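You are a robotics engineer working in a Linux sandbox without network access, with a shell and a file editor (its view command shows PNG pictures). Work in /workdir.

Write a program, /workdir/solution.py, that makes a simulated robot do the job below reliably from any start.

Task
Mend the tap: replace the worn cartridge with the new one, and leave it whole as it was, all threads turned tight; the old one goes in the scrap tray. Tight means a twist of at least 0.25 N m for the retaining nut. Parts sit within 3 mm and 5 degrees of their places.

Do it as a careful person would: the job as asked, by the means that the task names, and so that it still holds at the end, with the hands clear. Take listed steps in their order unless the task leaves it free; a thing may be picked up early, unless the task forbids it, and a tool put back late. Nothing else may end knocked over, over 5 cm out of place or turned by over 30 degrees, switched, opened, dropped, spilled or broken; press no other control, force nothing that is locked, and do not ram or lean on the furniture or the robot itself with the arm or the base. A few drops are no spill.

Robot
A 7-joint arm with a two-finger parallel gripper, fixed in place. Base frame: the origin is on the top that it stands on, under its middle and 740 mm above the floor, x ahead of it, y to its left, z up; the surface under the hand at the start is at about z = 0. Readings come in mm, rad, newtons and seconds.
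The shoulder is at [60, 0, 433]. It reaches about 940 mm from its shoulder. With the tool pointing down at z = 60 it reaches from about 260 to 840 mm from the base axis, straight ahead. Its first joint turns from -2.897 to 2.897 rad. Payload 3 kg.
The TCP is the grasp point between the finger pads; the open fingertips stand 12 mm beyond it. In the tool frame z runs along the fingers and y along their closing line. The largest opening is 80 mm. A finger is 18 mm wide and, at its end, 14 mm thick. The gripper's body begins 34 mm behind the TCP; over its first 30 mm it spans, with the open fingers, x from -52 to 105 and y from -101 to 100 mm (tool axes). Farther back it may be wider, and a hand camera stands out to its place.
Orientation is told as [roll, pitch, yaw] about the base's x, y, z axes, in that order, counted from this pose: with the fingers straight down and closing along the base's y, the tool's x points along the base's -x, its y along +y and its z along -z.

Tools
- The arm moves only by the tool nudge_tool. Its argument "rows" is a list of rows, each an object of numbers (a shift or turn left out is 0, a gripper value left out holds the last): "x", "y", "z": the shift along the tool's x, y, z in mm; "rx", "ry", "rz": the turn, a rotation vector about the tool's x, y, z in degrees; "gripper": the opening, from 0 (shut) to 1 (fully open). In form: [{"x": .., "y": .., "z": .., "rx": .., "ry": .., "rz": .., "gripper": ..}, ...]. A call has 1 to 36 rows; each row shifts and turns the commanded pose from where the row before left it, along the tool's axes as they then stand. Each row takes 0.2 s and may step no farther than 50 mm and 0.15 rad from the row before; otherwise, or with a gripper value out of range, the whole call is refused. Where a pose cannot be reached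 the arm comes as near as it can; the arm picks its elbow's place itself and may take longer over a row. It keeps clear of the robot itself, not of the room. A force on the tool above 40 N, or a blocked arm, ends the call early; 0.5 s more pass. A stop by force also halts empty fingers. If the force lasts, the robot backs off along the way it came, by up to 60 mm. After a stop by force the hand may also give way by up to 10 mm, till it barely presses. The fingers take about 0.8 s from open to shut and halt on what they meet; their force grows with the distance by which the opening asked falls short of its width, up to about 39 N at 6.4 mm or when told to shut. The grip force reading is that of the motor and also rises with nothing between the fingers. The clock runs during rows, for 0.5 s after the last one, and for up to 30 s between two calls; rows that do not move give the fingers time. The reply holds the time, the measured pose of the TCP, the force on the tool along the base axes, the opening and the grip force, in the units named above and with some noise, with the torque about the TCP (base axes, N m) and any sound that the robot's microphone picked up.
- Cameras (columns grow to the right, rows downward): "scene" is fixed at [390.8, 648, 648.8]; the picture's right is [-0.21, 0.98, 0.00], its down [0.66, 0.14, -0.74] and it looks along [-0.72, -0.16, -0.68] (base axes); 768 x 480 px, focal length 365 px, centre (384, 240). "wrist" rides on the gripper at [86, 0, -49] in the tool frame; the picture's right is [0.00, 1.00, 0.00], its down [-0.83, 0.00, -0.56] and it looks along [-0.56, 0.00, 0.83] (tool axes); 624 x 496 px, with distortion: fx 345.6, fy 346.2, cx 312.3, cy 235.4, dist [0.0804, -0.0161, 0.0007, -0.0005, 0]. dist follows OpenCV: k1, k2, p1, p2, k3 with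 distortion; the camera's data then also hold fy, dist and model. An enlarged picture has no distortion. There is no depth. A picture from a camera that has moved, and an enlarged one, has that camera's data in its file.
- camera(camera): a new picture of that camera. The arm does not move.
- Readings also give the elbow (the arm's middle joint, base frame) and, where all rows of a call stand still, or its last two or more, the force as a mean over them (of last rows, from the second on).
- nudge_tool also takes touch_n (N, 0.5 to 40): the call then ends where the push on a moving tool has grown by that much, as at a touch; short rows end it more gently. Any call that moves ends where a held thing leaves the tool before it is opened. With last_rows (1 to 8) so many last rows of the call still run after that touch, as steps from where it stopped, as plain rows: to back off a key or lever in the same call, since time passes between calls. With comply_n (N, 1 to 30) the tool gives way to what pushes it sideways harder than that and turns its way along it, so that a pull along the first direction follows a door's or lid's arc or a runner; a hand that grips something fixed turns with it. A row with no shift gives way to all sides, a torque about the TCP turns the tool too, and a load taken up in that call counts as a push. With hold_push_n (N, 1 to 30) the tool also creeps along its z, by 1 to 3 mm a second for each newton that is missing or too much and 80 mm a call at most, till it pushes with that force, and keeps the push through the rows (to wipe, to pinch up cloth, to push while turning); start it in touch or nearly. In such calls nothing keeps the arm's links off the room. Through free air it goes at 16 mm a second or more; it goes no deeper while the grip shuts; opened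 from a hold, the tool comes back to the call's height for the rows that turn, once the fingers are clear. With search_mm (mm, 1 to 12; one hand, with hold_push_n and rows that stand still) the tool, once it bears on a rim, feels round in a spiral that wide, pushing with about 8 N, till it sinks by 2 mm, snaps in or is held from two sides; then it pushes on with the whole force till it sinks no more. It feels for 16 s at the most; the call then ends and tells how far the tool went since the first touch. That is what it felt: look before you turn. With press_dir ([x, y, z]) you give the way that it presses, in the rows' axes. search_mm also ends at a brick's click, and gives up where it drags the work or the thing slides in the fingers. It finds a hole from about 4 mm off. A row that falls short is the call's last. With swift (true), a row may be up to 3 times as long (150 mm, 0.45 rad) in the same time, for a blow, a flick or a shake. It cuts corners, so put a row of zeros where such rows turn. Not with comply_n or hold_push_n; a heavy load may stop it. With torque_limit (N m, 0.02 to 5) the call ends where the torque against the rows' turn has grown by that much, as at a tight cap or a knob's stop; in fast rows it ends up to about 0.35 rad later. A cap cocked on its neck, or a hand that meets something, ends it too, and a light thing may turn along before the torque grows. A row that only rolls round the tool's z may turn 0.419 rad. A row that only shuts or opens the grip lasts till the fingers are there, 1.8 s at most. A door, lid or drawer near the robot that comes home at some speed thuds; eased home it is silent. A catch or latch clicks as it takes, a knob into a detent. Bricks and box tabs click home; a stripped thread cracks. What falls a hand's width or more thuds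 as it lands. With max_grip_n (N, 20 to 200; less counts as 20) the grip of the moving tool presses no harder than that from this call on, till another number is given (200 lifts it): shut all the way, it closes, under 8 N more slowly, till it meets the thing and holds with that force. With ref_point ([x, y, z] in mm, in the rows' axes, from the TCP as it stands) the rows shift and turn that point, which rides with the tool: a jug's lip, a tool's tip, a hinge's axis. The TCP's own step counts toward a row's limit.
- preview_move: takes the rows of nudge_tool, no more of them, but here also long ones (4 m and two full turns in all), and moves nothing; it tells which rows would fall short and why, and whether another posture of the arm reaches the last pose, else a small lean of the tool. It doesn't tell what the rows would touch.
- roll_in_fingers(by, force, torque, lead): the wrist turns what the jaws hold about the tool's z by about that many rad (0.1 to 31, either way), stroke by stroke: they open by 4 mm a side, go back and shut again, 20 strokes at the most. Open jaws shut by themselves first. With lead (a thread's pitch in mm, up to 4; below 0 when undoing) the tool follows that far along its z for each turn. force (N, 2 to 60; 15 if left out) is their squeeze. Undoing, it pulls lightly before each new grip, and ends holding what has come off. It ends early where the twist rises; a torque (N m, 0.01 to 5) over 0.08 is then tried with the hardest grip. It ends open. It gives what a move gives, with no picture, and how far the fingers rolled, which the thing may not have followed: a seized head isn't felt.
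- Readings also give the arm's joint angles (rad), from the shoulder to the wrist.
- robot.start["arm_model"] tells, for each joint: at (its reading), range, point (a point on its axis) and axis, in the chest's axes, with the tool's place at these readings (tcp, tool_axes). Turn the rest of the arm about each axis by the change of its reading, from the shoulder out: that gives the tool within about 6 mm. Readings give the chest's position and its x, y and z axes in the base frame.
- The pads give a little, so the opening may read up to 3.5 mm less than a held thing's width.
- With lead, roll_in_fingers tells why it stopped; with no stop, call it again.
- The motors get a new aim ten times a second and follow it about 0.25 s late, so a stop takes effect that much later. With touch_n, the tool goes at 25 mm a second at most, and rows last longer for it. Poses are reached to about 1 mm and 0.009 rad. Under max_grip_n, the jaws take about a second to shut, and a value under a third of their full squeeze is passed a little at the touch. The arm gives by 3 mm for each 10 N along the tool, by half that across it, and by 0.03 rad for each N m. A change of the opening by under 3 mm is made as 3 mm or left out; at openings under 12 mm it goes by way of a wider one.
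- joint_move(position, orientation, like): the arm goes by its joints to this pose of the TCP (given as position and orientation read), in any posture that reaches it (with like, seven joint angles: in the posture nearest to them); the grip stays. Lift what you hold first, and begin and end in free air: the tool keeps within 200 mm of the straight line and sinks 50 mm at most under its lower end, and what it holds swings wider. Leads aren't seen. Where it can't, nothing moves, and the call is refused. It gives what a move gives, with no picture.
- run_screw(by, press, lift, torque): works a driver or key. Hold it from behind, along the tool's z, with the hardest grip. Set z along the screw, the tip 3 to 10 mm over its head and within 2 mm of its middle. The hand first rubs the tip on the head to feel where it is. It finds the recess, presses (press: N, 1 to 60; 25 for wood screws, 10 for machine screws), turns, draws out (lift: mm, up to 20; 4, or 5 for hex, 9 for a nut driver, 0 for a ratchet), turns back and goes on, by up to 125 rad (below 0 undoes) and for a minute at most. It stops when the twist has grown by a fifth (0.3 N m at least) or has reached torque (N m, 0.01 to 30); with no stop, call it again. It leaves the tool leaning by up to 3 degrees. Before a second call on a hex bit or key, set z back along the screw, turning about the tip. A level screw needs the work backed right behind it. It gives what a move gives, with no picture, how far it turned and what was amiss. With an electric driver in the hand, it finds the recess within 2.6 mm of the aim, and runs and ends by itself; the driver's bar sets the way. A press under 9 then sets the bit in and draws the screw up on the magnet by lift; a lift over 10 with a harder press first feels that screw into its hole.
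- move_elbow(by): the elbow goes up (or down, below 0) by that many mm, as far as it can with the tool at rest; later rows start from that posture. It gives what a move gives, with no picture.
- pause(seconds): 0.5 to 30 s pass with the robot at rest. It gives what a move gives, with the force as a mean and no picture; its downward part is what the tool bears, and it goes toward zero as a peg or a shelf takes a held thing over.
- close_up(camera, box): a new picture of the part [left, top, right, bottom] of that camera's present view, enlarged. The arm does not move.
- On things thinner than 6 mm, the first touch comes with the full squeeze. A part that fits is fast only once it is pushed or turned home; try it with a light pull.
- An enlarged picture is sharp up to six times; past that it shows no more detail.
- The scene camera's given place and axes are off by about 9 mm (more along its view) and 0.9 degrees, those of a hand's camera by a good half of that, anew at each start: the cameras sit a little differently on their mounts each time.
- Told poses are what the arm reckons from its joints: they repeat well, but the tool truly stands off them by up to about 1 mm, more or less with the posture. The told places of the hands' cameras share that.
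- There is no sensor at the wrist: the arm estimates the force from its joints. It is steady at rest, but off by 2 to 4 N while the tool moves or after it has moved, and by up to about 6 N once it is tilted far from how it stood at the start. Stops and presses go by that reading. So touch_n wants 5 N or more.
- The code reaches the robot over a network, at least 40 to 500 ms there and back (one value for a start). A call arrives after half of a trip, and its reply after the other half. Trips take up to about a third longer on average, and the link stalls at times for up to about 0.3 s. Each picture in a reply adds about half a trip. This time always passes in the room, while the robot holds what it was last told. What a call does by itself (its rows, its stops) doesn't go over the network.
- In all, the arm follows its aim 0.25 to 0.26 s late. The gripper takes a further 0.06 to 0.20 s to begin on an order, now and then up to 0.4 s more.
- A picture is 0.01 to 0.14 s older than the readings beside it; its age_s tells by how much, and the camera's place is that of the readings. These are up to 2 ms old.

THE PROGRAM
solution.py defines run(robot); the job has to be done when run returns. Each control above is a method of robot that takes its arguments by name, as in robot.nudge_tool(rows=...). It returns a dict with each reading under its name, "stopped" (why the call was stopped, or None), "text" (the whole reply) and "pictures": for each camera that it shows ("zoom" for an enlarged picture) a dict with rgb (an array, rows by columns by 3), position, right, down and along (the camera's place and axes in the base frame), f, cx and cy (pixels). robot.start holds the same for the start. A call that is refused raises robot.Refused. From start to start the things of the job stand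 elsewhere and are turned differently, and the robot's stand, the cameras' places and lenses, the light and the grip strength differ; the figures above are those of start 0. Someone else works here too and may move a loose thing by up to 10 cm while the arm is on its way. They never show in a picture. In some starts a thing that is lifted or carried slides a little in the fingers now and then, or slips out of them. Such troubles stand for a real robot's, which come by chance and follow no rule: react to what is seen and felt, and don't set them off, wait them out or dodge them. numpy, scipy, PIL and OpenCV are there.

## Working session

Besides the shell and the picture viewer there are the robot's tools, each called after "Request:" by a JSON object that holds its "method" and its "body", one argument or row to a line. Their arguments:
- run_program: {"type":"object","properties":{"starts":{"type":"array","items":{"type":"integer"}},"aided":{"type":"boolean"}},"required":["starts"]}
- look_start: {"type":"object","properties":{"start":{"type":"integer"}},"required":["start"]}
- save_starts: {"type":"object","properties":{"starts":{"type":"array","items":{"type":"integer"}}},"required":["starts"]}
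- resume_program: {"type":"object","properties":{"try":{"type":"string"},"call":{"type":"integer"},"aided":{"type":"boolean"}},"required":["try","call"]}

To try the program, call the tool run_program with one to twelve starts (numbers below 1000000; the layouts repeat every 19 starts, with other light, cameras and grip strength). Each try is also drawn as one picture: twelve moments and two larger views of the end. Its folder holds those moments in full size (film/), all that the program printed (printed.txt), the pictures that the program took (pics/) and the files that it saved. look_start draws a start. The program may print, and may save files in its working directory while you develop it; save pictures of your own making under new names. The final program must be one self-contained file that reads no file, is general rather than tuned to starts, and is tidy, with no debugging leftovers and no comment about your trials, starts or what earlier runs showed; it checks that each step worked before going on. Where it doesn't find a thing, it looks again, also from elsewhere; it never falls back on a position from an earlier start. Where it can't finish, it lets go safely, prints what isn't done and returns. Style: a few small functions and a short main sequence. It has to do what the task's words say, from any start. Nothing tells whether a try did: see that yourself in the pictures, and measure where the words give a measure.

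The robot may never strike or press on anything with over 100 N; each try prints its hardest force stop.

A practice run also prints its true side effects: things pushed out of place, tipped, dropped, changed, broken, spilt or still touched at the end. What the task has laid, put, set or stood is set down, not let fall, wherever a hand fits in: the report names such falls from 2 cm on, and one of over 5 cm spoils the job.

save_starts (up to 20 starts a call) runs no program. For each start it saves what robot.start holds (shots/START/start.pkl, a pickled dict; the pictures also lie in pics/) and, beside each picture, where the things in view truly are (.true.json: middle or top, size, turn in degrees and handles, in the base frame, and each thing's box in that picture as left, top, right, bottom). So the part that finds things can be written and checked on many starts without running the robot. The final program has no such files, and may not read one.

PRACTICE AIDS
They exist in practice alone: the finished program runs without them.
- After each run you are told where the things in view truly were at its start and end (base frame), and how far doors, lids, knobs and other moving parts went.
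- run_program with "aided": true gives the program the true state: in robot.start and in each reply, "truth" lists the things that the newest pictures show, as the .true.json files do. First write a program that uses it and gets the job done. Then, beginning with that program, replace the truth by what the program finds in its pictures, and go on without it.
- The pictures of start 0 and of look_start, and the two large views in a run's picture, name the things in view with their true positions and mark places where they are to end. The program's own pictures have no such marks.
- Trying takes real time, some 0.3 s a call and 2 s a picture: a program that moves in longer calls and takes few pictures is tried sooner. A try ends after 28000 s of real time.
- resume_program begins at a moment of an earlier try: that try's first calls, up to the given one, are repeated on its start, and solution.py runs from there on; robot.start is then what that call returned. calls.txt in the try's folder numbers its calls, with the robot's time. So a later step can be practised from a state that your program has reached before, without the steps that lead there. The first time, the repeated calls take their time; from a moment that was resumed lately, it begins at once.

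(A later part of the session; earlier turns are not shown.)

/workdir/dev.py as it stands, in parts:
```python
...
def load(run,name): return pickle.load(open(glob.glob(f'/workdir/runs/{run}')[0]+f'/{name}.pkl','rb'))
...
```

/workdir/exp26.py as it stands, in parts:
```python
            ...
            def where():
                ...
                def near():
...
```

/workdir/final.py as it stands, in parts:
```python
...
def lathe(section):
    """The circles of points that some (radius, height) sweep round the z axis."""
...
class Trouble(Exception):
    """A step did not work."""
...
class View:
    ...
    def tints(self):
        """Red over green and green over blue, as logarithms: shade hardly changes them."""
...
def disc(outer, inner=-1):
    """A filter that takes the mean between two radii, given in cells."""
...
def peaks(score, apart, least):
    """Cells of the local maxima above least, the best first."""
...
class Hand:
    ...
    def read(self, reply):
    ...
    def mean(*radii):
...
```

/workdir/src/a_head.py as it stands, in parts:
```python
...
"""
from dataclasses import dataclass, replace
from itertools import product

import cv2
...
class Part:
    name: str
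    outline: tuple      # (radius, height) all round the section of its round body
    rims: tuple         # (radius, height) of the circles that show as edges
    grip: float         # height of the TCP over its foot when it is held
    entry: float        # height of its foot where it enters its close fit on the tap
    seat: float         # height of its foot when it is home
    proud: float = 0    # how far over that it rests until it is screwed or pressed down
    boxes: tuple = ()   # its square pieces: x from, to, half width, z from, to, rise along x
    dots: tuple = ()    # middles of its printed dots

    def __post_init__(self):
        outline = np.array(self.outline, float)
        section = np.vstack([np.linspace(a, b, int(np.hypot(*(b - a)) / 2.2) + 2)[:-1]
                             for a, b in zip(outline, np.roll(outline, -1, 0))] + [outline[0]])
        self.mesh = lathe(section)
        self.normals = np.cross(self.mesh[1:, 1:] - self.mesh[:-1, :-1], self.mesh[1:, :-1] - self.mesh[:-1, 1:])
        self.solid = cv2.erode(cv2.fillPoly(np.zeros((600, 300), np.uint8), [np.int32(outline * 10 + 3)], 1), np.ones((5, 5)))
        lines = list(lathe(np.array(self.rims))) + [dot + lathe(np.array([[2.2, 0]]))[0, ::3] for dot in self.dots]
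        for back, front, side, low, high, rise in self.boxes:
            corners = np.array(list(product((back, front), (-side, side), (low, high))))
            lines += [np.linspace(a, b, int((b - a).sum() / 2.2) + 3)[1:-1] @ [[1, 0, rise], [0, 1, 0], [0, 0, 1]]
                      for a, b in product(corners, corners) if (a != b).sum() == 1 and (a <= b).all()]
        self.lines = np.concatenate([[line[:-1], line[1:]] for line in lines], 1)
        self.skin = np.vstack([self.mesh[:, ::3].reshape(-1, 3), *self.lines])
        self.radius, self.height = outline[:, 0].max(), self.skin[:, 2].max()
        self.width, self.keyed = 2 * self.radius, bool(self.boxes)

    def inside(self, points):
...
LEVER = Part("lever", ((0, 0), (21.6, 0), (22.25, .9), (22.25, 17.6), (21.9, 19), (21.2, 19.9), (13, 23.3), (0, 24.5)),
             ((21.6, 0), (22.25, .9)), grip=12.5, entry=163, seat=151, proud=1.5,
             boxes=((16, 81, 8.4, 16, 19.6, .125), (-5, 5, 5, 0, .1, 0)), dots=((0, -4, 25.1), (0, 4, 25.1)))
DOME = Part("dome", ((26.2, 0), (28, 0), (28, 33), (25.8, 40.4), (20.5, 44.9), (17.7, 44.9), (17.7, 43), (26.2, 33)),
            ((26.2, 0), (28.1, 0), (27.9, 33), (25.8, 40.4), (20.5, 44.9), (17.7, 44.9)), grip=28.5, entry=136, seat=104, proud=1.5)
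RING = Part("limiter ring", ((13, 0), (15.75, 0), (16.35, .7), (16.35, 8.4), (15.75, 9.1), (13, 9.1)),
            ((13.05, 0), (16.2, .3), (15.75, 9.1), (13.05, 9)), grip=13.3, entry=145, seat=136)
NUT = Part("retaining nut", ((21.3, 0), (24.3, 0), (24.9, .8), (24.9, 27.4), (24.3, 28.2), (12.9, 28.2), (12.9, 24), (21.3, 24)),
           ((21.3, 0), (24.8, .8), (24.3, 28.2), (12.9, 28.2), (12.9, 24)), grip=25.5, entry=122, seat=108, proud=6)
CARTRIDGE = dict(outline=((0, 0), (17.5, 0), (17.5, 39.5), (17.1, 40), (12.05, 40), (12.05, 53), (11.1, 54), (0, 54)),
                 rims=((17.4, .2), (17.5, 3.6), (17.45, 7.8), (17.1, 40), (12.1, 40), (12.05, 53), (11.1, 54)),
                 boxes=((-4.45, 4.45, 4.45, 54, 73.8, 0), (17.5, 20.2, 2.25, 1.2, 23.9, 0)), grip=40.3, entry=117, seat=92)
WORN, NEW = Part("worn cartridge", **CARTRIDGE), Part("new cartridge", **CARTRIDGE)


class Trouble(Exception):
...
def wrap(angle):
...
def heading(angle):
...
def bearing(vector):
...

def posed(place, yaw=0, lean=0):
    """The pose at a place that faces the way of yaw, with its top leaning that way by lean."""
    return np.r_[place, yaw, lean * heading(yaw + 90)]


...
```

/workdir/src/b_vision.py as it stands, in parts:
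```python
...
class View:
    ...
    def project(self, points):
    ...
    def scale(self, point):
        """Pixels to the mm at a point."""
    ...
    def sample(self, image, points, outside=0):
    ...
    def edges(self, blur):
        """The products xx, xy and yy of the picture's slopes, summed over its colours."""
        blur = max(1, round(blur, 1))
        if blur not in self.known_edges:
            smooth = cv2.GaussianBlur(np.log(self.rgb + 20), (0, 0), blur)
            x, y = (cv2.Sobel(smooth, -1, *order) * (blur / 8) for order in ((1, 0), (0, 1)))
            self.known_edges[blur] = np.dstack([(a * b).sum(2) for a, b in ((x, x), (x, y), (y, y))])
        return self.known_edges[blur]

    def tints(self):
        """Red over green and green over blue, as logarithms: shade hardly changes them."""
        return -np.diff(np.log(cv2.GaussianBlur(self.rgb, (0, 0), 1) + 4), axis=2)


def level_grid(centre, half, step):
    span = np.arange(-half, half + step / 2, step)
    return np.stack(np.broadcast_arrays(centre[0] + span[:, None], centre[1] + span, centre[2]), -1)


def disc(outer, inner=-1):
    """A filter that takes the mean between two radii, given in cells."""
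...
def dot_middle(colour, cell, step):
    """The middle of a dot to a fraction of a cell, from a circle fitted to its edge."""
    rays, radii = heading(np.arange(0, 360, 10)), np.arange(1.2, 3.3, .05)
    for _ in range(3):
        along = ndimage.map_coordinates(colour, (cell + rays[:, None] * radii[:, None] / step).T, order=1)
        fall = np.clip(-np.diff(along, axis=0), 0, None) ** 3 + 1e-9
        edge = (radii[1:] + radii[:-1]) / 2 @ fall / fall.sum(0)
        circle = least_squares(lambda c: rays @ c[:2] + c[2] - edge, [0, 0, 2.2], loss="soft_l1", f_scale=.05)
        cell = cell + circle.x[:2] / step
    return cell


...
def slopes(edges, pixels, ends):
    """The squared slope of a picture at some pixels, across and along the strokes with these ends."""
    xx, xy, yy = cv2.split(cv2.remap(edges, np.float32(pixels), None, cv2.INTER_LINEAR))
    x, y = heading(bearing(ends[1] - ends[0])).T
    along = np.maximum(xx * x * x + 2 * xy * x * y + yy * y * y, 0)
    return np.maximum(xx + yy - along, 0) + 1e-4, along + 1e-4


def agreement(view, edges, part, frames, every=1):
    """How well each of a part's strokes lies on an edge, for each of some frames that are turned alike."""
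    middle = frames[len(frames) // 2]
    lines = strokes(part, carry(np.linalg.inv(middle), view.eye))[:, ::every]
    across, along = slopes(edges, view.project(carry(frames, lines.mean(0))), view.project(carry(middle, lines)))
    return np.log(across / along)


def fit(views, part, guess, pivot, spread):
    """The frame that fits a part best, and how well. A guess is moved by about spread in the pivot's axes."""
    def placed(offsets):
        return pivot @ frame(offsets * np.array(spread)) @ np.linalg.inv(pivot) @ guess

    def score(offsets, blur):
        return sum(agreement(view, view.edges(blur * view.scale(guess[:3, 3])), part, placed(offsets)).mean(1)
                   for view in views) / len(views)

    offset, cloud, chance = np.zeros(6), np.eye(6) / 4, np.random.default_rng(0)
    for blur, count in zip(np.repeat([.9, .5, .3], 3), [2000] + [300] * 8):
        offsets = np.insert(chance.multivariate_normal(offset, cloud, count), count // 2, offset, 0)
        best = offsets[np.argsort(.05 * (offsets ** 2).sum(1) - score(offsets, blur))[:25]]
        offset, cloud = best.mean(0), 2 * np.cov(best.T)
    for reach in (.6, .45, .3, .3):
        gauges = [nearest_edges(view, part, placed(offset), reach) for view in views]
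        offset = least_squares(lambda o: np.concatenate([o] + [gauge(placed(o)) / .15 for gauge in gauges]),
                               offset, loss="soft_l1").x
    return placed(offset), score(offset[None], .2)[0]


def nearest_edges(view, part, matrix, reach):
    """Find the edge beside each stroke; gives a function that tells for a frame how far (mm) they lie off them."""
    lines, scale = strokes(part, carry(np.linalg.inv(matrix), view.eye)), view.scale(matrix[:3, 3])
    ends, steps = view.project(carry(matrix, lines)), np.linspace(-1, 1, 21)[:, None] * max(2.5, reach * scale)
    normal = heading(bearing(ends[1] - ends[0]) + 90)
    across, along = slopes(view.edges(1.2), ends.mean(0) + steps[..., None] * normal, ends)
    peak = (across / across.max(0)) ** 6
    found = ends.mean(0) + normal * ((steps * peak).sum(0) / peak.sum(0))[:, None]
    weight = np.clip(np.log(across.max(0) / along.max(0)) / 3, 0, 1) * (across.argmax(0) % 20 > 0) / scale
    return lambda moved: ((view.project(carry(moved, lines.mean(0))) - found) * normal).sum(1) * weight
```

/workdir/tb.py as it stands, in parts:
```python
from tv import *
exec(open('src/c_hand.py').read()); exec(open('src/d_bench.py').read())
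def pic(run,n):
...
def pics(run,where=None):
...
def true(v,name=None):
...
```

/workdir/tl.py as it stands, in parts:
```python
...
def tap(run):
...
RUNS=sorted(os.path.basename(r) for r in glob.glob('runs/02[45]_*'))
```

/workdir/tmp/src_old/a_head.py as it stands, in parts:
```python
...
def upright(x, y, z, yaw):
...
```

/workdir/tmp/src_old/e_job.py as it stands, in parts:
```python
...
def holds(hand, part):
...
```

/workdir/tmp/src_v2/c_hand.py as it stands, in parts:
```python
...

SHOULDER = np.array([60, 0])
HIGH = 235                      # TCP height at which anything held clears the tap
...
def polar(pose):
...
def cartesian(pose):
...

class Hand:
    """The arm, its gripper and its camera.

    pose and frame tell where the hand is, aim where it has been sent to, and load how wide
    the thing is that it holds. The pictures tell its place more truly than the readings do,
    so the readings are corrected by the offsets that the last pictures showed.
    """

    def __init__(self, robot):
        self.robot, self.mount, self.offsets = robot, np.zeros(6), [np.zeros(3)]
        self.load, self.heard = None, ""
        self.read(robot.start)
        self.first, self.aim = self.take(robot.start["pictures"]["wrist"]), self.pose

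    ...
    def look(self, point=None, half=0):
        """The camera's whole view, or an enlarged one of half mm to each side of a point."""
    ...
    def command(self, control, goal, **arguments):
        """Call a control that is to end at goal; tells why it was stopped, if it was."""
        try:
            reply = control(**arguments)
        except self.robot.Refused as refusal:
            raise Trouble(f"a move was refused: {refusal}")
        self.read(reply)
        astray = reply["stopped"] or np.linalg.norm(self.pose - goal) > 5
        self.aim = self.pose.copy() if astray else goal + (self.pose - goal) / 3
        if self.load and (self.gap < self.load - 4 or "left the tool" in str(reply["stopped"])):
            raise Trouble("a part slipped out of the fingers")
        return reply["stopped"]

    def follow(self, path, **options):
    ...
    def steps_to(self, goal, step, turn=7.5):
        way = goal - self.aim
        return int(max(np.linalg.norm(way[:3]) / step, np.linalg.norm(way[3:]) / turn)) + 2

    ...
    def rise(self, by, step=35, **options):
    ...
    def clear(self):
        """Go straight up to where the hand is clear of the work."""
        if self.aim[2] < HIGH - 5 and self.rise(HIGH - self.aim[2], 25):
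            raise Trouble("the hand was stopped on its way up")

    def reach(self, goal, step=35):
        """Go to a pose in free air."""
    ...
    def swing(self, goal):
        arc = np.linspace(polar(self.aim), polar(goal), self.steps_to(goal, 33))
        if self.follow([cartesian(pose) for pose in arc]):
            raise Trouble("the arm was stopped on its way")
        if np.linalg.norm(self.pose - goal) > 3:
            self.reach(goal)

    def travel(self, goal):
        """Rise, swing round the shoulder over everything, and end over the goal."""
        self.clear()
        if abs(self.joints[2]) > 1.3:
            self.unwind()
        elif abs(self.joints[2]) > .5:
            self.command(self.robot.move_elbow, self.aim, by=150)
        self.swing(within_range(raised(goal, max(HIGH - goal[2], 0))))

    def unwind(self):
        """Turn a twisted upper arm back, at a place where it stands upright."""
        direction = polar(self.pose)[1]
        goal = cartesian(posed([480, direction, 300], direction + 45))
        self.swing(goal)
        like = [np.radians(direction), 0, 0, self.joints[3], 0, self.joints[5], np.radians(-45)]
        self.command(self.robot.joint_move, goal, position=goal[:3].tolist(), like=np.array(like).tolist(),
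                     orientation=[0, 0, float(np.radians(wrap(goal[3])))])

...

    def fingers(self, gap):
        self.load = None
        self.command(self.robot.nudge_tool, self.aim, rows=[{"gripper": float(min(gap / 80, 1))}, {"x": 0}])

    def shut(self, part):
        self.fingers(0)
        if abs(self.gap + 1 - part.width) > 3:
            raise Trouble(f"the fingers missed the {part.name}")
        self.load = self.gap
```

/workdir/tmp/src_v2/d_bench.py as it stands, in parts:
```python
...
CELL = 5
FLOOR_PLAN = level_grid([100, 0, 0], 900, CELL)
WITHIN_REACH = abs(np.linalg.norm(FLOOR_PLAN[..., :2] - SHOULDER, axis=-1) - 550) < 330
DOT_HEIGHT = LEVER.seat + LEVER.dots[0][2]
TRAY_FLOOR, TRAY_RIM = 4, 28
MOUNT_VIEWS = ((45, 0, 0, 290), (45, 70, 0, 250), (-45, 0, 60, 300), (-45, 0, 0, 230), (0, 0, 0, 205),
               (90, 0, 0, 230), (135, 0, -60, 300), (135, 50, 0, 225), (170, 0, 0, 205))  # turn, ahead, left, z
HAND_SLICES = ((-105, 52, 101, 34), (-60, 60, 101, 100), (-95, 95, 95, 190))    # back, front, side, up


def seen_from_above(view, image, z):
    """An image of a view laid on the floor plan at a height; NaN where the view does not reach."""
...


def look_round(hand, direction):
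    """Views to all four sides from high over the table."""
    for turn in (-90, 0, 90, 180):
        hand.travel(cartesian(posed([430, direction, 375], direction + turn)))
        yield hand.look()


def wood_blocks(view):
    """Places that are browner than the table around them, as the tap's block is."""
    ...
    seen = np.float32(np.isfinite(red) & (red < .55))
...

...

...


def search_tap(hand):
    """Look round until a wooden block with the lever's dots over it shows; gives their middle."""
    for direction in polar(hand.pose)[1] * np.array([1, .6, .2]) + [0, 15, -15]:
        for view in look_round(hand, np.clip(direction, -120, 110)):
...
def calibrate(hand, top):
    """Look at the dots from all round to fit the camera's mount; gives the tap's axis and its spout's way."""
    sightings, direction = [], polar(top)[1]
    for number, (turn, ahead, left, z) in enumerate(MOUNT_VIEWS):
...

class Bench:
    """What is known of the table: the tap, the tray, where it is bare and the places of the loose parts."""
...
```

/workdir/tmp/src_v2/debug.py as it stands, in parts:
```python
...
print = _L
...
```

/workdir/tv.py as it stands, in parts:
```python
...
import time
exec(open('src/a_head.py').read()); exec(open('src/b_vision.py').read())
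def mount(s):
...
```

```bash
cd /workdir; python3 - <<'E'
s=open('src/a_head.py').read()
s=s.replace('''from dataclasses import dataclass, replace
from itertools import product
''','''from contextlib import suppress
from dataclasses import dataclass, replace
from itertools import product
from operator import itemgetter
''')
s=s.replace('''    grip: float         # height of the TCP over its foot when it is held
''','''    waist: float        # height at which the fingers take it
    grip: float         # height of the TCP over its foot when it is held upright
''')
s=s.replace("grip=12.5,","waist=9, grip=13,").replace("grip=28.5,","waist=20.5, grip=28.5,").replace("grip=13.3,","waist=5.3, grip=13.3,").replace("grip=25.5,","waist=17.5, grip=25.5,").replace("grip=40.3,","waist=32.3, grip=40.3,")
s=s.replace('''        self.skin = np.vstack([self.mesh[:, ::3].reshape(-1, 3), *self.lines])
        self.radius, self.height = outline[:, 0].max(), self.skin[:, 2].max()
        self.width, self.keyed = 2 * self.radius, bool(self.boxes)
''','''        self.body = self.mesh[::2, ::4].reshape(-1, 3)
        self.skin = np.vstack([self.body, self.lines[0, ::2]])
        (self.radius, self.height), self.keyed = outline.max(0), bool(self.boxes)
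''')
s=s.replace('''WORN, NEW = Part("worn cartridge", **CARTRIDGE), Part("new cartridge", **CARTRIDGE)
''','''WORN, NEW = Part("worn cartridge", **CARTRIDGE), Part("new cartridge", **CARTRIDGE)
PARTS = (LEVER, DOME, RING, NUT, WORN, NEW)
''')
a=s.index('def posed')
s=s[:a]+'''def length(vector):
    return np.linalg.norm(vector, axis=-1)


def posed(place, yaw=0, lean=0):
    """The pose at a place that faces the way of yaw, with its top leaning that way by lean."""
    return np.stack(np.broadcast_arrays(*np.transpose(place), yaw, *lean * heading(yaw + 90).T), -1).astype(float)


def raised(pose, by):
    return pose + [0, 0, by, 0, 0, 0]


def frame(pose):
    """The 4 x 4 matrix of a pose, or of each pose in an array."""
    pose = np.asarray(pose, float)
    lean = Rotation.from_rotvec(pose[..., [4, 5, 5]] * [1, 1, 0], degrees=True)
    yaw = Rotation.from_rotvec(pose[..., [3, 3, 3]] * [0, 0, 1], degrees=True)
    matrix = np.zeros(pose.shape[:-1] + (4, 4))
    matrix[..., :3, :3], matrix[..., :3, 3], matrix[..., 3, 3] = (lean * yaw).as_matrix(), pose[..., :3], 1
    return matrix


def tilt(matrix):
    return np.degrees(np.arccos(np.clip(matrix[..., 2, 2], -1, 1)))


def pose_of(matrix, near_yaw=0):
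    """The pose of a 4 x 4 matrix (or of each), with its yaw counted within half a turn of near_yaw."""
    lean = np.cross([0, 0, 1], matrix[..., :3, 2]) / np.sinc(tilt(matrix) / 180)[..., None]
    yaw = near_yaw + wrap(bearing(Rotation.from_rotvec(-lean).apply(matrix[..., :3, 0])) - near_yaw)
    return np.concatenate([matrix[..., :3, 3], yaw[..., None], np.degrees(lean[..., :2])], -1)


def along(by):
    """The frame that lies so far along the z axis."""
    return frame(posed([0, 0, by]))


def carry(matrix, points):
    """Points of a frame, told in the axes that the frame is told in."""
    shift = matrix[..., None, :3, 3] if np.ndim(points) > 1 else matrix[:3, 3]
    return points @ np.swapaxes(matrix[..., :3, :3], -1, -2) + shift


def lattice(*spans):
    """All combinations of some values, one to a row."""
    return np.array(list(product(*spans)), float)
'''
open('src/a_head.py','w').write(s)

s=open('src/b_vision.py').read()
s=s.replace("    return placed(offset), score(offset[None], .2)[0]","    return score(offset[None], .2)[0], placed(offset)")
s=s.replace('"""The frame that fits a part best, and how well. A guess','"""How well a part fits at best, and its frame then. A guess')
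s=s.replace('''        return -np.diff(np.log(cv2.GaussianBlur(self.rgb, (0, 0), 1) + 4), axis=2)
''','''        return -np.diff(np.log(cv2.GaussianBlur(self.rgb, (0, 0), 1) + 4), axis=2)

    def changes(self, earlier):
        """1 where the picture differs from an earlier one that was taken from the same place."""
        pixels = np.dstack(np.meshgrid(*map(range, self.rgb.shape[1::-1])))
        points = self.eye + np.pad(pixels - self.centre, ((0, 0), (0, 0), (0, 1)), constant_values=self.f) @ self.axes
        before, now = np.log(earlier.sample(earlier.rgb, points) + 20), np.log(cv2.blur(self.rgb, (2, 2)) + 20)
        return np.float32(np.maximum(now - cv2.dilate(before, None), cv2.erode(before, None) - now).max(2) > .2)
''')
s=s.replace("along = ndimage.map_coordinates","spokes = ndimage.map_coordinates").replace("np.diff(along, axis=0)","np.diff(spokes, axis=0)")
s=s.replace("    along = np.maximum(xx * x * x","    lengthwise = np.maximum(xx * x * x").replace("xx + yy - along, 0) + 1e-4, along + 1e-4","xx + yy - lengthwise, 0) + 1e-4, lengthwise + 1e-4")
s=s.replace("across, along =","across, lengthwise =").replace("across / along","across / lengthwise").replace("/ along.max(0)","/ lengthwise.max(0)")
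s=s.replace('''def agreement(view, edges, part, frames, every=1):''','''def agreement(view, part, frames, blur, every=1):''').replace('''    across, lengthwise = slopes(edges, view.project(carry(frames''','''    edges = view.edges(blur * view.scale(middle[:3, 3]))
    across, lengthwise = slopes(edges, view.project(carry(frames''')
s=s.replace('''        return sum(agreement(view, view.edges(blur * view.scale(guess[:3, 3])), part, placed(offsets)).mean(1)
                   for view in views) / len(views)''','''        return np.mean([agreement(view, part, placed(offsets), blur).mean(1) for view in views], 0)''')
s=s.replace("blur = max(1, round(blur, 1))","blur = 1.2 ** round(np.log(max(blur, 1)) / np.log(1.2))")
s+='''

def scan(views, part, matrix, shifts, blur=1.5):
    """The best of some shifts of a frame: its rough score, and the shifted frame."""
    frames = np.tile(matrix, (len(shifts), 1, 1))
    frames[:, :3, 3] += shifts
    scores = sum(each.mean(1) * each.shape[1] ** .2 for each in
                 (agreement(view, part, frames, blur, 1 + int(1.5 * blur)) for view in views))
    return scores.max(), frames[scores.argmax()]


def best_roll(views, part, matrix, blur):
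    """The best turn of a keyed part about its own axis: its rough score, and the turned frame."""
    shifts = lattice((-blur, 0, blur), (-blur, 0, blur), [0])
    return max((scan(views, part, matrix @ frame(posed([0, 0, 0], yaw)), shifts, blur) for yaw in range(0, 360, 5)),
               key=itemgetter(0))


def recognise(views, part, place, shifts):
    """Try a part in every attitude, resting at some shifts from a place; gives its best fit."""
    def refined(matrix):
        return fit(views, part, matrix, matrix @ along(part.height / 2), [3, 3, 3, 6 * part.keyed, 9, 9])

    body, rough, guesses = replace(part, boxes=(), dots=()), [], []
    for matrix in frame(posed([0, 0, 0], 137.5 * np.arange(251), np.degrees(np.arccos(np.linspace(1, -1, 251))))):
        matrix[:3, 3] = place - np.r_[matrix[:2, 2] * part.height / 2, (part.body @ matrix[2, :3]).min()]
        rough.append(scan(views, body, matrix, shifts))
    for _, matrix in sorted(rough, key=itemgetter(0), reverse=True):
        if len(guesses) < 12 and all((abs(matrix - other)[:3, 2:] > [.3, 8]).any() for other in guesses):
            guesses.append(matrix)
    if not part.keyed:
        return max(map(refined, guesses[:6]), key=itemgetter(0))
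    rough = sorted((best_roll(views, part, matrix, 1.5) for matrix in guesses), key=itemgetter(0))
    _, matrix = max((refined(matrix) for _, matrix in rough[-6:]), key=itemgetter(0))
    return refined(best_roll(views, part, matrix, .4)[1])
'''
open('src/b_vision.py','w').write(s)
E
cat > t24.py <<'E'
from tl import *
import sys
from multiprocessing import Pool
cv2.setNumThreads(1)
D=[d for d in pickle.load(open('tmp/drops.pkl','rb')) if 'near' in d and 't' in d]
def job(i):
    d=D[i]; part=PARTS[[k for k in PARTS if d['part'][:4] in k][0]]
    vs=[pic(d['run'],n) for n in (d['near']+d['zoom'])[:3]]; c=np.array(d['t']['centre']); t0=time.time()
    c0=c[:2]+np.random.default_rng(i).uniform(-15,15,2); h=39 if part is LEVER else 30
    s,M=recognise(vs,part,np.r_[c0,0],lattice(range(-h,h+1,3),range(-h,h+1,3),(1,9,31)))
    lo,hi=part.skin.min(0),part.skin.max(0); mid=carry(M,(lo+hi)/2)
    ok=np.linalg.norm(mid-c)<4 and (abs(tilt(M)-d['t']['tilt'])<6 or part is RING)
    dy=wrap(bearing(M[:2,0])+90-d['t']['yaw']) if part.keyed and d['t']['tilt']==0 else 0
    return '%d %s t%d %s %.1f d%.1f z%.1f dy%.0f %.0fs'%(i,part.name[:4],d['t']['tilt'],'' if ok else 'BAD',s,np.linalg.norm(mid-c),carry(M,part.skin)[:,2].min(),dy,time.time()-t0)
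if __name__=='__main__':
    I=[int(a) for a in sys.argv[1:]] or range(len(D))
    with Pool(2) as p: out=p.map(job,I,1)
    for i in range(0,len(out),5): print(' | '.join(out[i:i+5]))
E
sed -i 's/^PARTS=.*/PARTS={p.name:p for p in(LEVER,DOME,RING,NUT,WORN,NEW)}/' tb.py
export OMP_NUM_THREADS=1 OPENBLAS_NUM_THREADS=1; time python3 t24.py
```

```text
0 leve t0  3.2 d0.8 z29.3 dy1 17s | 1 dome t0  3.5 d0.9 z-0.3 dy0 17s | 2 limi t0  3.1 d1.1 z-0.5 dy0 11s | 3 reta t180  3.2 d1.1 z-1.4 dy0 13s | 4 worn t0  2.7 d1.0 z-0.1 dy0 21s
5 new  t0  3.3 d1.3 z-0.0 dy-1 21s | 6 leve t176  3.3 d2.2 z-1.0 dy0 14s | 7 dome t0  4.1 d1.0 z-0.3 dy0 14s | 8 limi t0  3.8 d1.5 z-0.8 dy0 10s | 9 new  t17  3.5 d1.3 z2.2 dy0 20s
10 leve t0  3.3 d2.1 z29.5 dy0 13s | 11 dome t0  3.8 d1.3 z-0.4 dy0 14s | 12 limi t0  3.3 d1.7 z0.2 dy0 10s | 13 reta t180  4.2 d1.2 z3.4 dy0 12s | 14 worn t0  2.7 d1.8 z0.7 dy1 19s
15 new  t0  3.1 d1.5 z0.2 dy0 19s | 16 leve t0  3.6 d1.6 z29.5 dy0 13s | 17 dome t0  3.8 d0.8 z-0.4 dy0 13s | 18 limi t0  3.3 d1.6 z-0.0 dy0 9s | 19 reta t90  3.6 d1.6 z-0.5 dy0 10s
20 worn t0  3.0 d1.1 z-0.1 dy0 18s | 21 new  t0  3.8 d0.7 z0.2 dy-1 18s | 22 leve t0  3.4 d1.6 z29.2 dy-0 12s | 23 dome t180  3.8 d1.2 z-0.9 dy0 13s | 24 limi t0  3.2 d1.5 z-0.6 dy0 9s
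25 reta t90  3.0 d1.1 z3.7 dy0 10s | 26 worn t44  2.2 d1.1 z-0.6 dy0 19s | 27 new  t90  3.4 d1.4 z-0.4 dy0 17s | 28 leve t0  3.5 d1.8 z29.7 dy0 12s | 29 dome t0  3.3 d1.2 z0.4 dy0 12s
30 limi t180  2.7 d1.6 z0.8 dy0 9s | 31 reta t180  4.0 d1.2 z3.3 dy0 11s | 32 worn t0  2.9 d1.4 z1.0 dy1 17s | 33 new  t0  3.4 d1.3 z0.5 dy-4 19s | 34 leve t0  3.5 d0.6 z29.8 dy0 13s
35 dome t0  3.5 d0.5 z-0.3 dy0 14s | 36 limi t0  3.2 d0.4 z-0.6 dy0 10s | 37 reta t180  3.4 d0.9 z-0.9 dy0 13s | 38 worn t90  2.6 d1.0 z4.5 dy0 19s | 39 new  t0  3.4 d1.0 z0.7 dy1 20s
40 leve t119  2.9 d2.0 z1.1 dy0 13s | 41 dome t0  3.5 d1.6 z0.1 dy0 14s | 42 limi t0  3.3 d1.9 z0.4 dy0 10s | 43 reta t0  3.6 d1.5 z4.7 dy0 12s | 44 worn t90  2.0 d2.4 z0.3 dy0 18s
45 new  t0  3.1 d1.4 z0.7 dy-1 20s | 46 leve t0  3.1 d2.7 z30.5 dy0 14s | 47 dome t0  3.4 d2.7 z0.4 dy0 14s | 48 limi t0  2.8 d3.0 z1.3 dy0 11s | 49 reta t90  3.3 d2.5 z5.5 dy0 11s
50 worn t0  2.4 d3.3 z1.5 dy91 20s | 51 new  t0  3.5 d3.1 z0.9 dy-0 19s | 52 leve t0  3.0 d0.8 z28.3 dy0 13s | 53 dome t180  4.1 d1.8 z-0.4 dy0 14s | 54 limi t0  3.1 d2.4 z-0.9 dy0 10s
55 reta t180  3.7 d1.4 z-0.9 dy0 12s | 56 worn t90  2.4 d1.9 z3.8 dy0 20s | 57 new  t90  3.4 d1.2 z-0.1 dy0 19s | 58 leve t0  3.6 d1.7 z28.9 dy1 14s | 59 dome t180  4.3 d1.4 z3.4 dy0 13s
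60 limi t0  2.8 d1.9 z-1.2 dy0 10s | 61 reta t90  3.1 d1.9 z4.4 dy0 11s | 62 worn t36  2.7 d1.7 z10.9 dy0 19s | 63 new  t90  3.2 d1.8 z-0.9 dy0 18s | 64 leve t0  3.1 d1.2 z29.3 dy-0 13s
65 dome t0  3.5 d1.0 z-1.0 dy0 13s | 66 limi t180  3.5 d1.8 z-1.0 dy0 9s | 67 reta t0  3.6 d0.9 z4.4 dy0 11s | 68 worn t0  2.7 d2.2 z0.2 dy92 17s | 69 new  t0  3.5 d1.3 z-0.2 dy1 18s
real	8m30.144s
user	16m10.220s
sys	0m23.705s
```

```bash
cd /workdir
python3 - <<'E'
s=open('src/c_hand.py').read()
a=s.index('SHOULDER ='); b=s.index('class Hand')
s=s[:a]+'''SHOULDER = np.array([60, 0, 433])
HIGH = 235                      # TCP height at which the empty hand travels
WRIST_RANGE = (-100, 190)       # the hand's yaw, counted from the arm's direction
TOOL_AXES = np.array([-1, 1, -1])
ROW_KEYS = ("x", "y", "z", "rx", "ry", "rz")
CAMERA_PLACE = np.array([-86, 0, 49])
CAMERA_AXES = np.array([[0, 1, 0], [.8261, 0, .5636], [.5636, 0, -.8261]])
HAND_BOXES = ((-24, 24, 0, 101, 34), (0, 44, 0, 45, 34), (-32, 58, 0, 45, 52), (-105, 0, 0, 14, 46),
              (-45, 58, 0, 101, 100), (-100, 100, 0, 100, 175))    # x from, to, half width from, to, z from


def reach_of(place):
    return length(place[..., :2] - SHOULDER[:2])


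def direction_of(place):
    return bearing(place[..., :2] - SHOULDER[:2])


def round_shoulder(radius, direction, z):
    return np.r_[SHOULDER[:2] + radius * heading(direction), z]


def wrist_turn(pose):
    """How far a pose of the hand turns the wrist from the middle of its range."""
    return wrap(pose[..., 3] - direction_of(pose) - np.mean(WRIST_RANGE))


def within_range(pose):
    """The same pose, with its yaw counted from the middle of the wrist's range."""
    return np.r_[pose[:3], direction_of(pose) + np.mean(WRIST_RANGE) + wrist_turn(pose), pose[4:]]


def strain(pose):
    """How near a pose of the hand comes to the limits of the arm: over 1 it is out of reach."""
    up = frame(pose)[..., :3, 2]
    arm = SHOULDER - pose[..., :3] - 210 * up
    stretch = np.hypot(length(np.cross(arm, up)) - 88, (arm * up).sum(-1))
    outward, sideways = (np.sum(pose[..., 4:] * heading(direction_of(pose) + turn), -1) for turn in (90, 0))
    return np.max([abs(wrist_turn(pose)) / (np.ptp(WRIST_RANGE) / 2), (stretch - 540) / 155,
                   1 - (outward + (reach_of(pose) - 280) / 9) / 20, abs(sideways) / (35 + np.maximum(outward, 0))], 0)


def hand_boxes(width, tip=12):
    """Boxes, open upward, that hold the hand when its fingers stand open round something so wide."""
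    inner = width / 2 + 1
    return np.array(((-10, 10, inner, inner + 21, -tip), (-11, 11, inner, inner + 30, 12)) + HAND_BOXES)


def room(points, frames, boxes):
    """How far some points stay outside the hand's boxes, for each of its frames."""
    rooms = []
    for some in np.array_split(np.linalg.inv(frames), len(frames) // 100 + 1):
        x, y, z = np.float32(carry(some, points).T)
        rooms.append(np.min([np.max([back - x, x - front, inner - abs(y), abs(y) - outer, bottom - z], 0).min(0)
                             for back, front, inner, outer, bottom in np.float32(boxes)], 0))
    return np.concatenate(rooms)


def lowest(frames, boxes):
    """The height of the lowest corner of the hand's boxes, for each of its frames."""
    corners = [lattice((back, front), (-outer, outer), [bottom]) for back, front, _, outer, bottom in boxes]
    return carry(frames, np.vstack(corners))[..., 2].min(-1)


def width_in(part, held):
    """How wide a part is between the fingers, for a frame that it has in the hand (or for each)."""
    return np.ptp(carry(held, part.body)[..., 1], axis=-1)


'''+s[b:]
s=s.replace('''    pose and frame tell where the hand is, aim where it has been sent to, and load how wide
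    the thing is that it holds. The pictures tell its place more truly than the readings do,
    so the readings are corrected by the offsets that the last pictures showed.''','''    pose and frame tell where the hand is, and aim where it has been sent to. load is the width
    of the part that it holds, held the part's frame in the hand, and high the height at which
    it travels. The pictures tell its place more truly than the readings do, so the readings are
    corrected by the offsets that the last pictures showed.''')
s=s.replace('self.load, self.heard = None, ""','self.load, self.held, self.high, self.heard = None, None, HIGH, ""')
s=s.replace('''        if self.aim[2] < HIGH - 5 and self.rise(HIGH - self.aim[2], 25):''','''        if self.aim[2] < self.high - 3 and self.rise(self.high - self.aim[2], 25):''')
s=s.replace('''        arc = np.linspace(polar(self.aim), polar(goal), self.steps_to(goal, 33))
        if self.follow([cartesian(pose) for pose in arc]):''','''        ends = [np.r_[reach_of(pose), direction_of(pose), pose[2:]] for pose in (self.aim, goal)]
        arc = np.linspace(*ends, self.steps_to(goal, 33))
        if self.follow([np.r_[round_shoulder(*pose[:3]), pose[3:]] for pose in arc]):''')
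s=s.replace("if abs(self.joints[2]) > 1.3:","if max(abs(self.joints[2]), abs(self.joints[4])) > 1.3 and tilt(self.frame) < 10:")
s=s.replace("max(HIGH - goal[2], 0)","max(self.high - goal[2], 0)")
s=s.replace('''        """Turn a twisted upper arm back, at a place where it stands upright."""
        direction = polar(self.pose)[1]
        goal = cartesian(posed([480, direction, 300], direction + 45))''','''        """Turn a twisted arm back, at a place where the upper arm stands upright."""
        direction = direction_of(self.pose)
        goal = posed(round_shoulder(480, direction, 300), direction + 45)''')
a=s.index('    def fingers')
s=s[:a]+'''    def fingers(self, gap):
        self.command(self.robot.nudge_tool, self.aim, rows=[{"gripper": float(min(gap / 80, 1))}, {"x": 0}])

    def shut(self, width):
        self.fingers(0)
        if abs(self.gap + 1 - width) > 3:
            raise Trouble("the fingers missed the part")
        self.load = self.gap

    def release(self, by=16):
        self.load, self.high = None, HIGH
        self.fingers(self.gap + by)
'''
s=s.replace("np.linalg.norm(self.pose - goal)","length(self.pose - goal)").replace("np.linalg.norm(way[:3])","length(way[:3])").replace("np.linalg.norm(way[3:])","length(way[3:])")
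open('src/c_hand.py','w').write(s)

s=open('src/d_bench.py').read()
s=s.replace("abs(np.linalg.norm(FLOOR_PLAN[..., :2] - SHOULDER, axis=-1) - 550) < 330","abs(reach_of(FLOOR_PLAN) - 550) < 330")
s=s.replace("TRAY_FLOOR, TRAY_RIM = 4, 28\n","TRAY_FLOOR, BLOCK_TOP = 4, 30\n")
a=s.index('HAND_SLICES'); b=s.index('def seen_from_above')
s=s[:a]+'''TAP_POINTS = np.vstack([
    lattice(np.linspace(-55, 55, 15), np.linspace(-68, 68, 19), [BLOCK_TOP]), lattice((-12, 0, 12), (-90, -79, 79, 90), [7]),
    lathe(np.array([(26, z) for z in range(40, 105, 8)] + [(21, 117)]))[:, ::4].reshape(-1, 3),
    lattice(range(28, 117, 8), (-12, 0, 12), (39, 51, 63)) @ [[1, 0, .25], [0, 1, 0], [0, 0, 1]]])
TRAY_POINTS = np.vstack([lattice(np.linspace(-75, 75, 21), (-55, -51, 51, 55), [28]),
                         lattice((-75, -71, 71, 75), np.linspace(-55, 55, 15), [28])])


'''+s[b:]
s=s.replace("hand.travel(cartesian(posed([430, direction, 375], direction + turn)))","hand.travel(posed(round_shoulder(430, direction, 375), direction + turn))")
s=s.replace("polar(hand.pose)[1]","direction_of(hand.pose)").replace("polar(top)[1]","direction_of(top)")
a=s.index('class Bench')
s=s[:a]+'''def distance_from(place):
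    return length(FLOOR_PLAN[..., :2] - place[:2])


class Bench:
    """What is known of the table: the tap, the tray, where it is bare and the frames of the loose parts."""

    def __init__(self, hand):
        self.hand, self.tap = hand, calibrate(hand, search_tap(hand))
        self.surveys, self.bare, self.tried = {}, np.zeros(FLOOR_PLAN.shape[:2], bool), []
        for direction in direction_of(self.tap) + np.array([0, 20, -20]):
            views = self.survey(direction)
            trays, cartridges = self.trays(views), self.cartridges(views)
            if trays and cartridges:
                self.tray, self.places = trays[0], {NEW: frame(posed([*cartridges[0], 0]))}
                return
        raise Trouble("the scrap tray or the new cartridge was not found")

    def survey(self, direction):
        """Look round once more and note where the table is bare; gives all views so far."""
        self.surveys[direction] = list(look_round(self.hand, direction))
        views, around = sum(self.surveys.values(), []), abs(distance_from(self.tap) - 150) < 40
        self.tint = np.nanmedian([seen_from_above(view, view.tints(), 0)[around] for view in views], axis=(0, 1))
        for view in views:
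            bare = np.float32(length(view.tints() - self.tint) < .08)
            self.bare |= ndimage.binary_opening(seen_from_above(view, bare, 0) > .9, iterations=2)
        return views

    def patches(self, views, coloured, z, size):
        """Where views show a colour with bare table about it, the strongest first; and the maps of that colour."""
        maps = [np.nan_to_num(seen_from_above(view, np.float32(coloured(*cv2.split(view.tints() - self.tint))), z))
                for view in views]
        near_table = ndimage.distance_transform_edt(~self.bare) * CELL < 40 + size
        score = np.max([ndimage.gaussian_filter(shown, size / CELL) for shown in maps], 0) * near_table * WITHIN_REACH
        return [FLOOR_PLAN[tuple(cell)][:2] for cell in peaks(score, 15, .3)], maps

    def cartridges(self, views):
        return self.patches(views, is_blue, 22, 12)[0]

    def trays(self, views):
        """Poses of the red patches that show whole."""
        places, maps = self.patches(views, lambda red, yellow: red > .5, 22, 35)
        found = []
        for place in places:
            shown = max((ndimage.binary_opening(red > .5, iterations=5) & (distance_from(place) < 115) for red in maps), key=np.sum)
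            middle, (long, short), yaw = cv2.minAreaRect(np.float32(FLOOR_PLAN[shown][:, :2]))
            if shown.sum() * CELL ** 2 > 13000:
                found.append(posed([*middle, 0], yaw + 90 * (short > long)))
        return found

    def glance(self):
        """Take a picture and note where it shows the tray and the new cartridge; tells if it shows the tray."""
        view = self.hand.look()
        trays = [tray for tray in self.trays([view]) if length(tray[:2] - self.tray[:2]) < 200]
        if trays:
            self.tray = trays[0]
        if NEW in self.places:
            last = self.places[NEW][:2, 3]
            found = [place for place in self.cartridges([view]) if length(place - view.eye[:2]) < 300]
            if found and min(length(found - last)) > 30:
                self.places[NEW] = frame(posed([*min(found, key=lambda place: length(place - last)), 0]))
        return bool(trays)

    def changed_places(self, part):
        """Places on the table that look other than they first did, but for those of the other loose parts."""
        maps = [seen_from_above(view, view.changes(earlier), 20) for direction, views in self.surveys.items()
                for earlier, view in zip(views, look_round(self.hand, direction))]
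        change = ndimage.gaussian_filter(np.nansum(maps, 0) / (np.isfinite(maps).sum(0) + .3), 8 / CELL) * WITHIN_REACH
        for other, matrix in self.places.items():
            change *= (other is part) | (distance_from(matrix[:3, 3]) > 45)
        merit = np.where(change > .35, change - distance_from(self.places[part][:3, 3]) / 800, -np.inf)
        while np.isfinite(merit.max()):
            place = FLOOR_PLAN.reshape(-1, 3)[merit.argmax()]
            merit[distance_from(place) < 45] = -np.inf
            yield place

    def obstacles(self, but, near):
        """Points on all that stands on the table within the hand's span of some place, but for one part."""
        ahead = (FLOOR_PLAN[..., :2] - self.tap[:2]) @ heading(self.tap[3]) > 120
        tall = ndimage.binary_opening(~self.bare, disc(85 / CELL) > 0, border_value=1)
        tall = ndimage.binary_dilation(tall, iterations=25 // CELL, mask=~self.bare) & ~ahead
        heights = np.minimum(ndimage.distance_transform_edt(tall) * CELL * 3.5, 300)
        heights[(abs(FLOOR_PLAN[..., :2] - [-27, 47]) < 180).all(-1)] = 110     # the robot's stand
        slopes = (FLOOR_PLAN + heights[..., None] * [0, 0, 1])[::2, ::2].reshape(-1, 3)
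        points = [slopes[abs(slopes[:, 2] - 150) < 150], carry(frame(self.tap), TAP_POINTS), carry(frame(self.tray), TRAY_POINTS)]
        points += [carry(self.places.get(part, self.home(part)), part.skin[::3]) for part in PARTS if part is not but]
        points = np.vstack(points)
        return points[length(points[:, :2] - near[:2]) < 270]

    def home(self, part):
        return frame(raised(self.tap, part.seat))

    def doubt(self, poses):
        """How often the hand has been near each of some poses in vain."""
        return sum((length(frame(poses) - frame(tried))[:, :3].max(1) < 8) & (abs(wrap(poses[:, 3] - tried[3])) < 25)
                   for tried in self.tried)

    def free_spots(self, part):
        """Places on the bare table near the tap, and how good each is to carry a part to."""
        border, far = ndimage.distance_transform_edt(self.bare) * CELL, distance_from(self.tap)
        usable = (border > part.radius + 12) & (far < 400) & (distance_from(self.tray) > 90)
        usable &= (FLOOR_PLAN[..., :2] % 15 == FLOOR_PLAN[0, 0, :2] % 15).all(-1)
        spots = FLOOR_PLAN[usable]
        way = (np.linspace(self.tap[:3], spots, 12) - FLOOR_PLAN[0, 0])[..., :2] / CELL
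        merit = .25 * np.minimum(border, 70)[usable] - .1 * far[usable] + 15 * self.bare[tuple(way.astype(int).T)].mean(1)
        if NEW in self.places:
            merit += .2 * np.minimum(distance_from(self.places[NEW][:3, 3]), 130)[usable]
        return spots, merit

    def shun(self, place):
        """Stand nothing at a place any more."""
        self.bare &= distance_from(place) > 40
'''
s=s.replace('''def wood_blocks''','''def is_blue(red, yellow):
    """Whether tints, counted from the table's, are those of the new cartridge."""
    return (red < -.3) & (yellow < -.4)


def wood_blocks''')
open('src/d_bench.py','w').write(s)
E
python3 - <<'E'
import json
for s in (1,4): print([t for t in json.load(open(f'/workdir/shots/{s}/pics/000_scene.true.json'))['things'] if 'tray' in t['name']])
E
```

```text
[{'name': 'scrap tray', 'top': [585.0, 315.0, 4.0], 'size': [144.0, 104.0], 'yaw': -98.0}, {'name': 'scrap tray', 'centre': [585.0, 315.0, 14.0], 'size': [150.0, 110.0, 28.0], 'yaw': -98.0, 'tilt': 0, 'foot_top_z': [0.0, 28.0], 'box': [622, 240, 682, 300]}]
[{'name': 'scrap tray', 'top': [535.0, -66.0, 4.0], 'size': [144.0, 104.0], 'yaw': 123.0}]
```

```bash
cd /workdir; cat > t26.py <<'E'
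from tl import *
class H: pass
def bench_of(run):
    b=Bench.__new__(Bench); b.hand=H(); b.tap=tap(run); b.surveys={}; b.bare=np.zeros(FLOOR_PLAN.shape[:2],bool); b.tried=[]
    vs=[v for n,v in pics(run,'survey')]
    for i in range(0,len(vs),4):
        globals()['look_round']=lambda h,d: vs[i:i+4]; b.survey(i)
    b.trs=b.trays(vs); c=b.cartridges(vs); b.tray=b.trs[0] if b.trs else np.zeros(6); b.places={NEW:frame(posed([*c[0],0]))}; b.vs=vs
    return b
if __name__=='__main__':
  ims=[]
  for run in RUNS+sorted(os.path.basename(r) for r in glob.glob('runs/026*')):
    b=bench_of(run); T=[t for v in b.vs for t in v.picture['truth'] if 'tray' in t['name']][0]; c=T.get('top',T.get('centre'))
    one=[b.trays([v]) for v in b.vs]
    print(run[4:],len(b.trs),(b.tray[:2]-c[:2]).round(),round(wrap(2*(b.tray[3]-T['yaw']))/2),[((o[0][:2]-c[:2]).round().tolist(),round(wrap(2*(o[0][3]-T['yaw']))/2)) for o in one if o])
    if len(ims)<8:
        P=b.obstacles(None,b.tap+[*(-60*heading(b.tap[3])),0,0,0,0]); im=np.dstack([b.bare*np.uint8(90)]*3).copy()
        S,m=b.free_spots(NUT)
        for p,k in zip(S,m): im[tuple(((p-FLOOR_PLAN[0,0])[:2]/CELL).astype(int))]=(255,np.clip((k-m.max()+15)*17,0,255),0)
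        for p in P: im[tuple(((p-FLOOR_PLAN[0,0])[:2]/CELL).astype(int))]=(0,min(255,int(p[2]*1.5)),255)
        i,j=((b.tap[:2]-FLOOR_PLAN[0,0,:2])/CELL).astype(int); ims.append(cv2.resize(cv2.getRectSubPix(im,(160,160),(int(j),int(i))),None,fx=3,fy=3,interpolation=0))
  cv2.imwrite('tmp/a.png',np.vstack([np.hstack(ims[:4]),np.hstack(ims[4:])]))
E
time python3 t26.py 2>&1 | grep -v Warn
```

```text
Traceback (most recent call last):
  File "/workdir/t26.py", line 13, in <module>
    b=bench_of(run); T=[t for v in b.vs for t in v.picture['truth'] if 'tray' in t['name']][0]; c=T.get('top',T.get('centre'))
  File "/workdir/t26.py", line 7, in bench_of
    globals()['look_round']=lambda h,d: vs[i:i+4]; b.survey(i)
                                                   ~~~~~~~~^^^
  File "<string>", line 109, in survey
  File "<string>", line 28, in look_round
AttributeError: 'H' object has no attribute 'travel'
real	0m0.525s
user	0m0.625s
sys	0m0.064s
```

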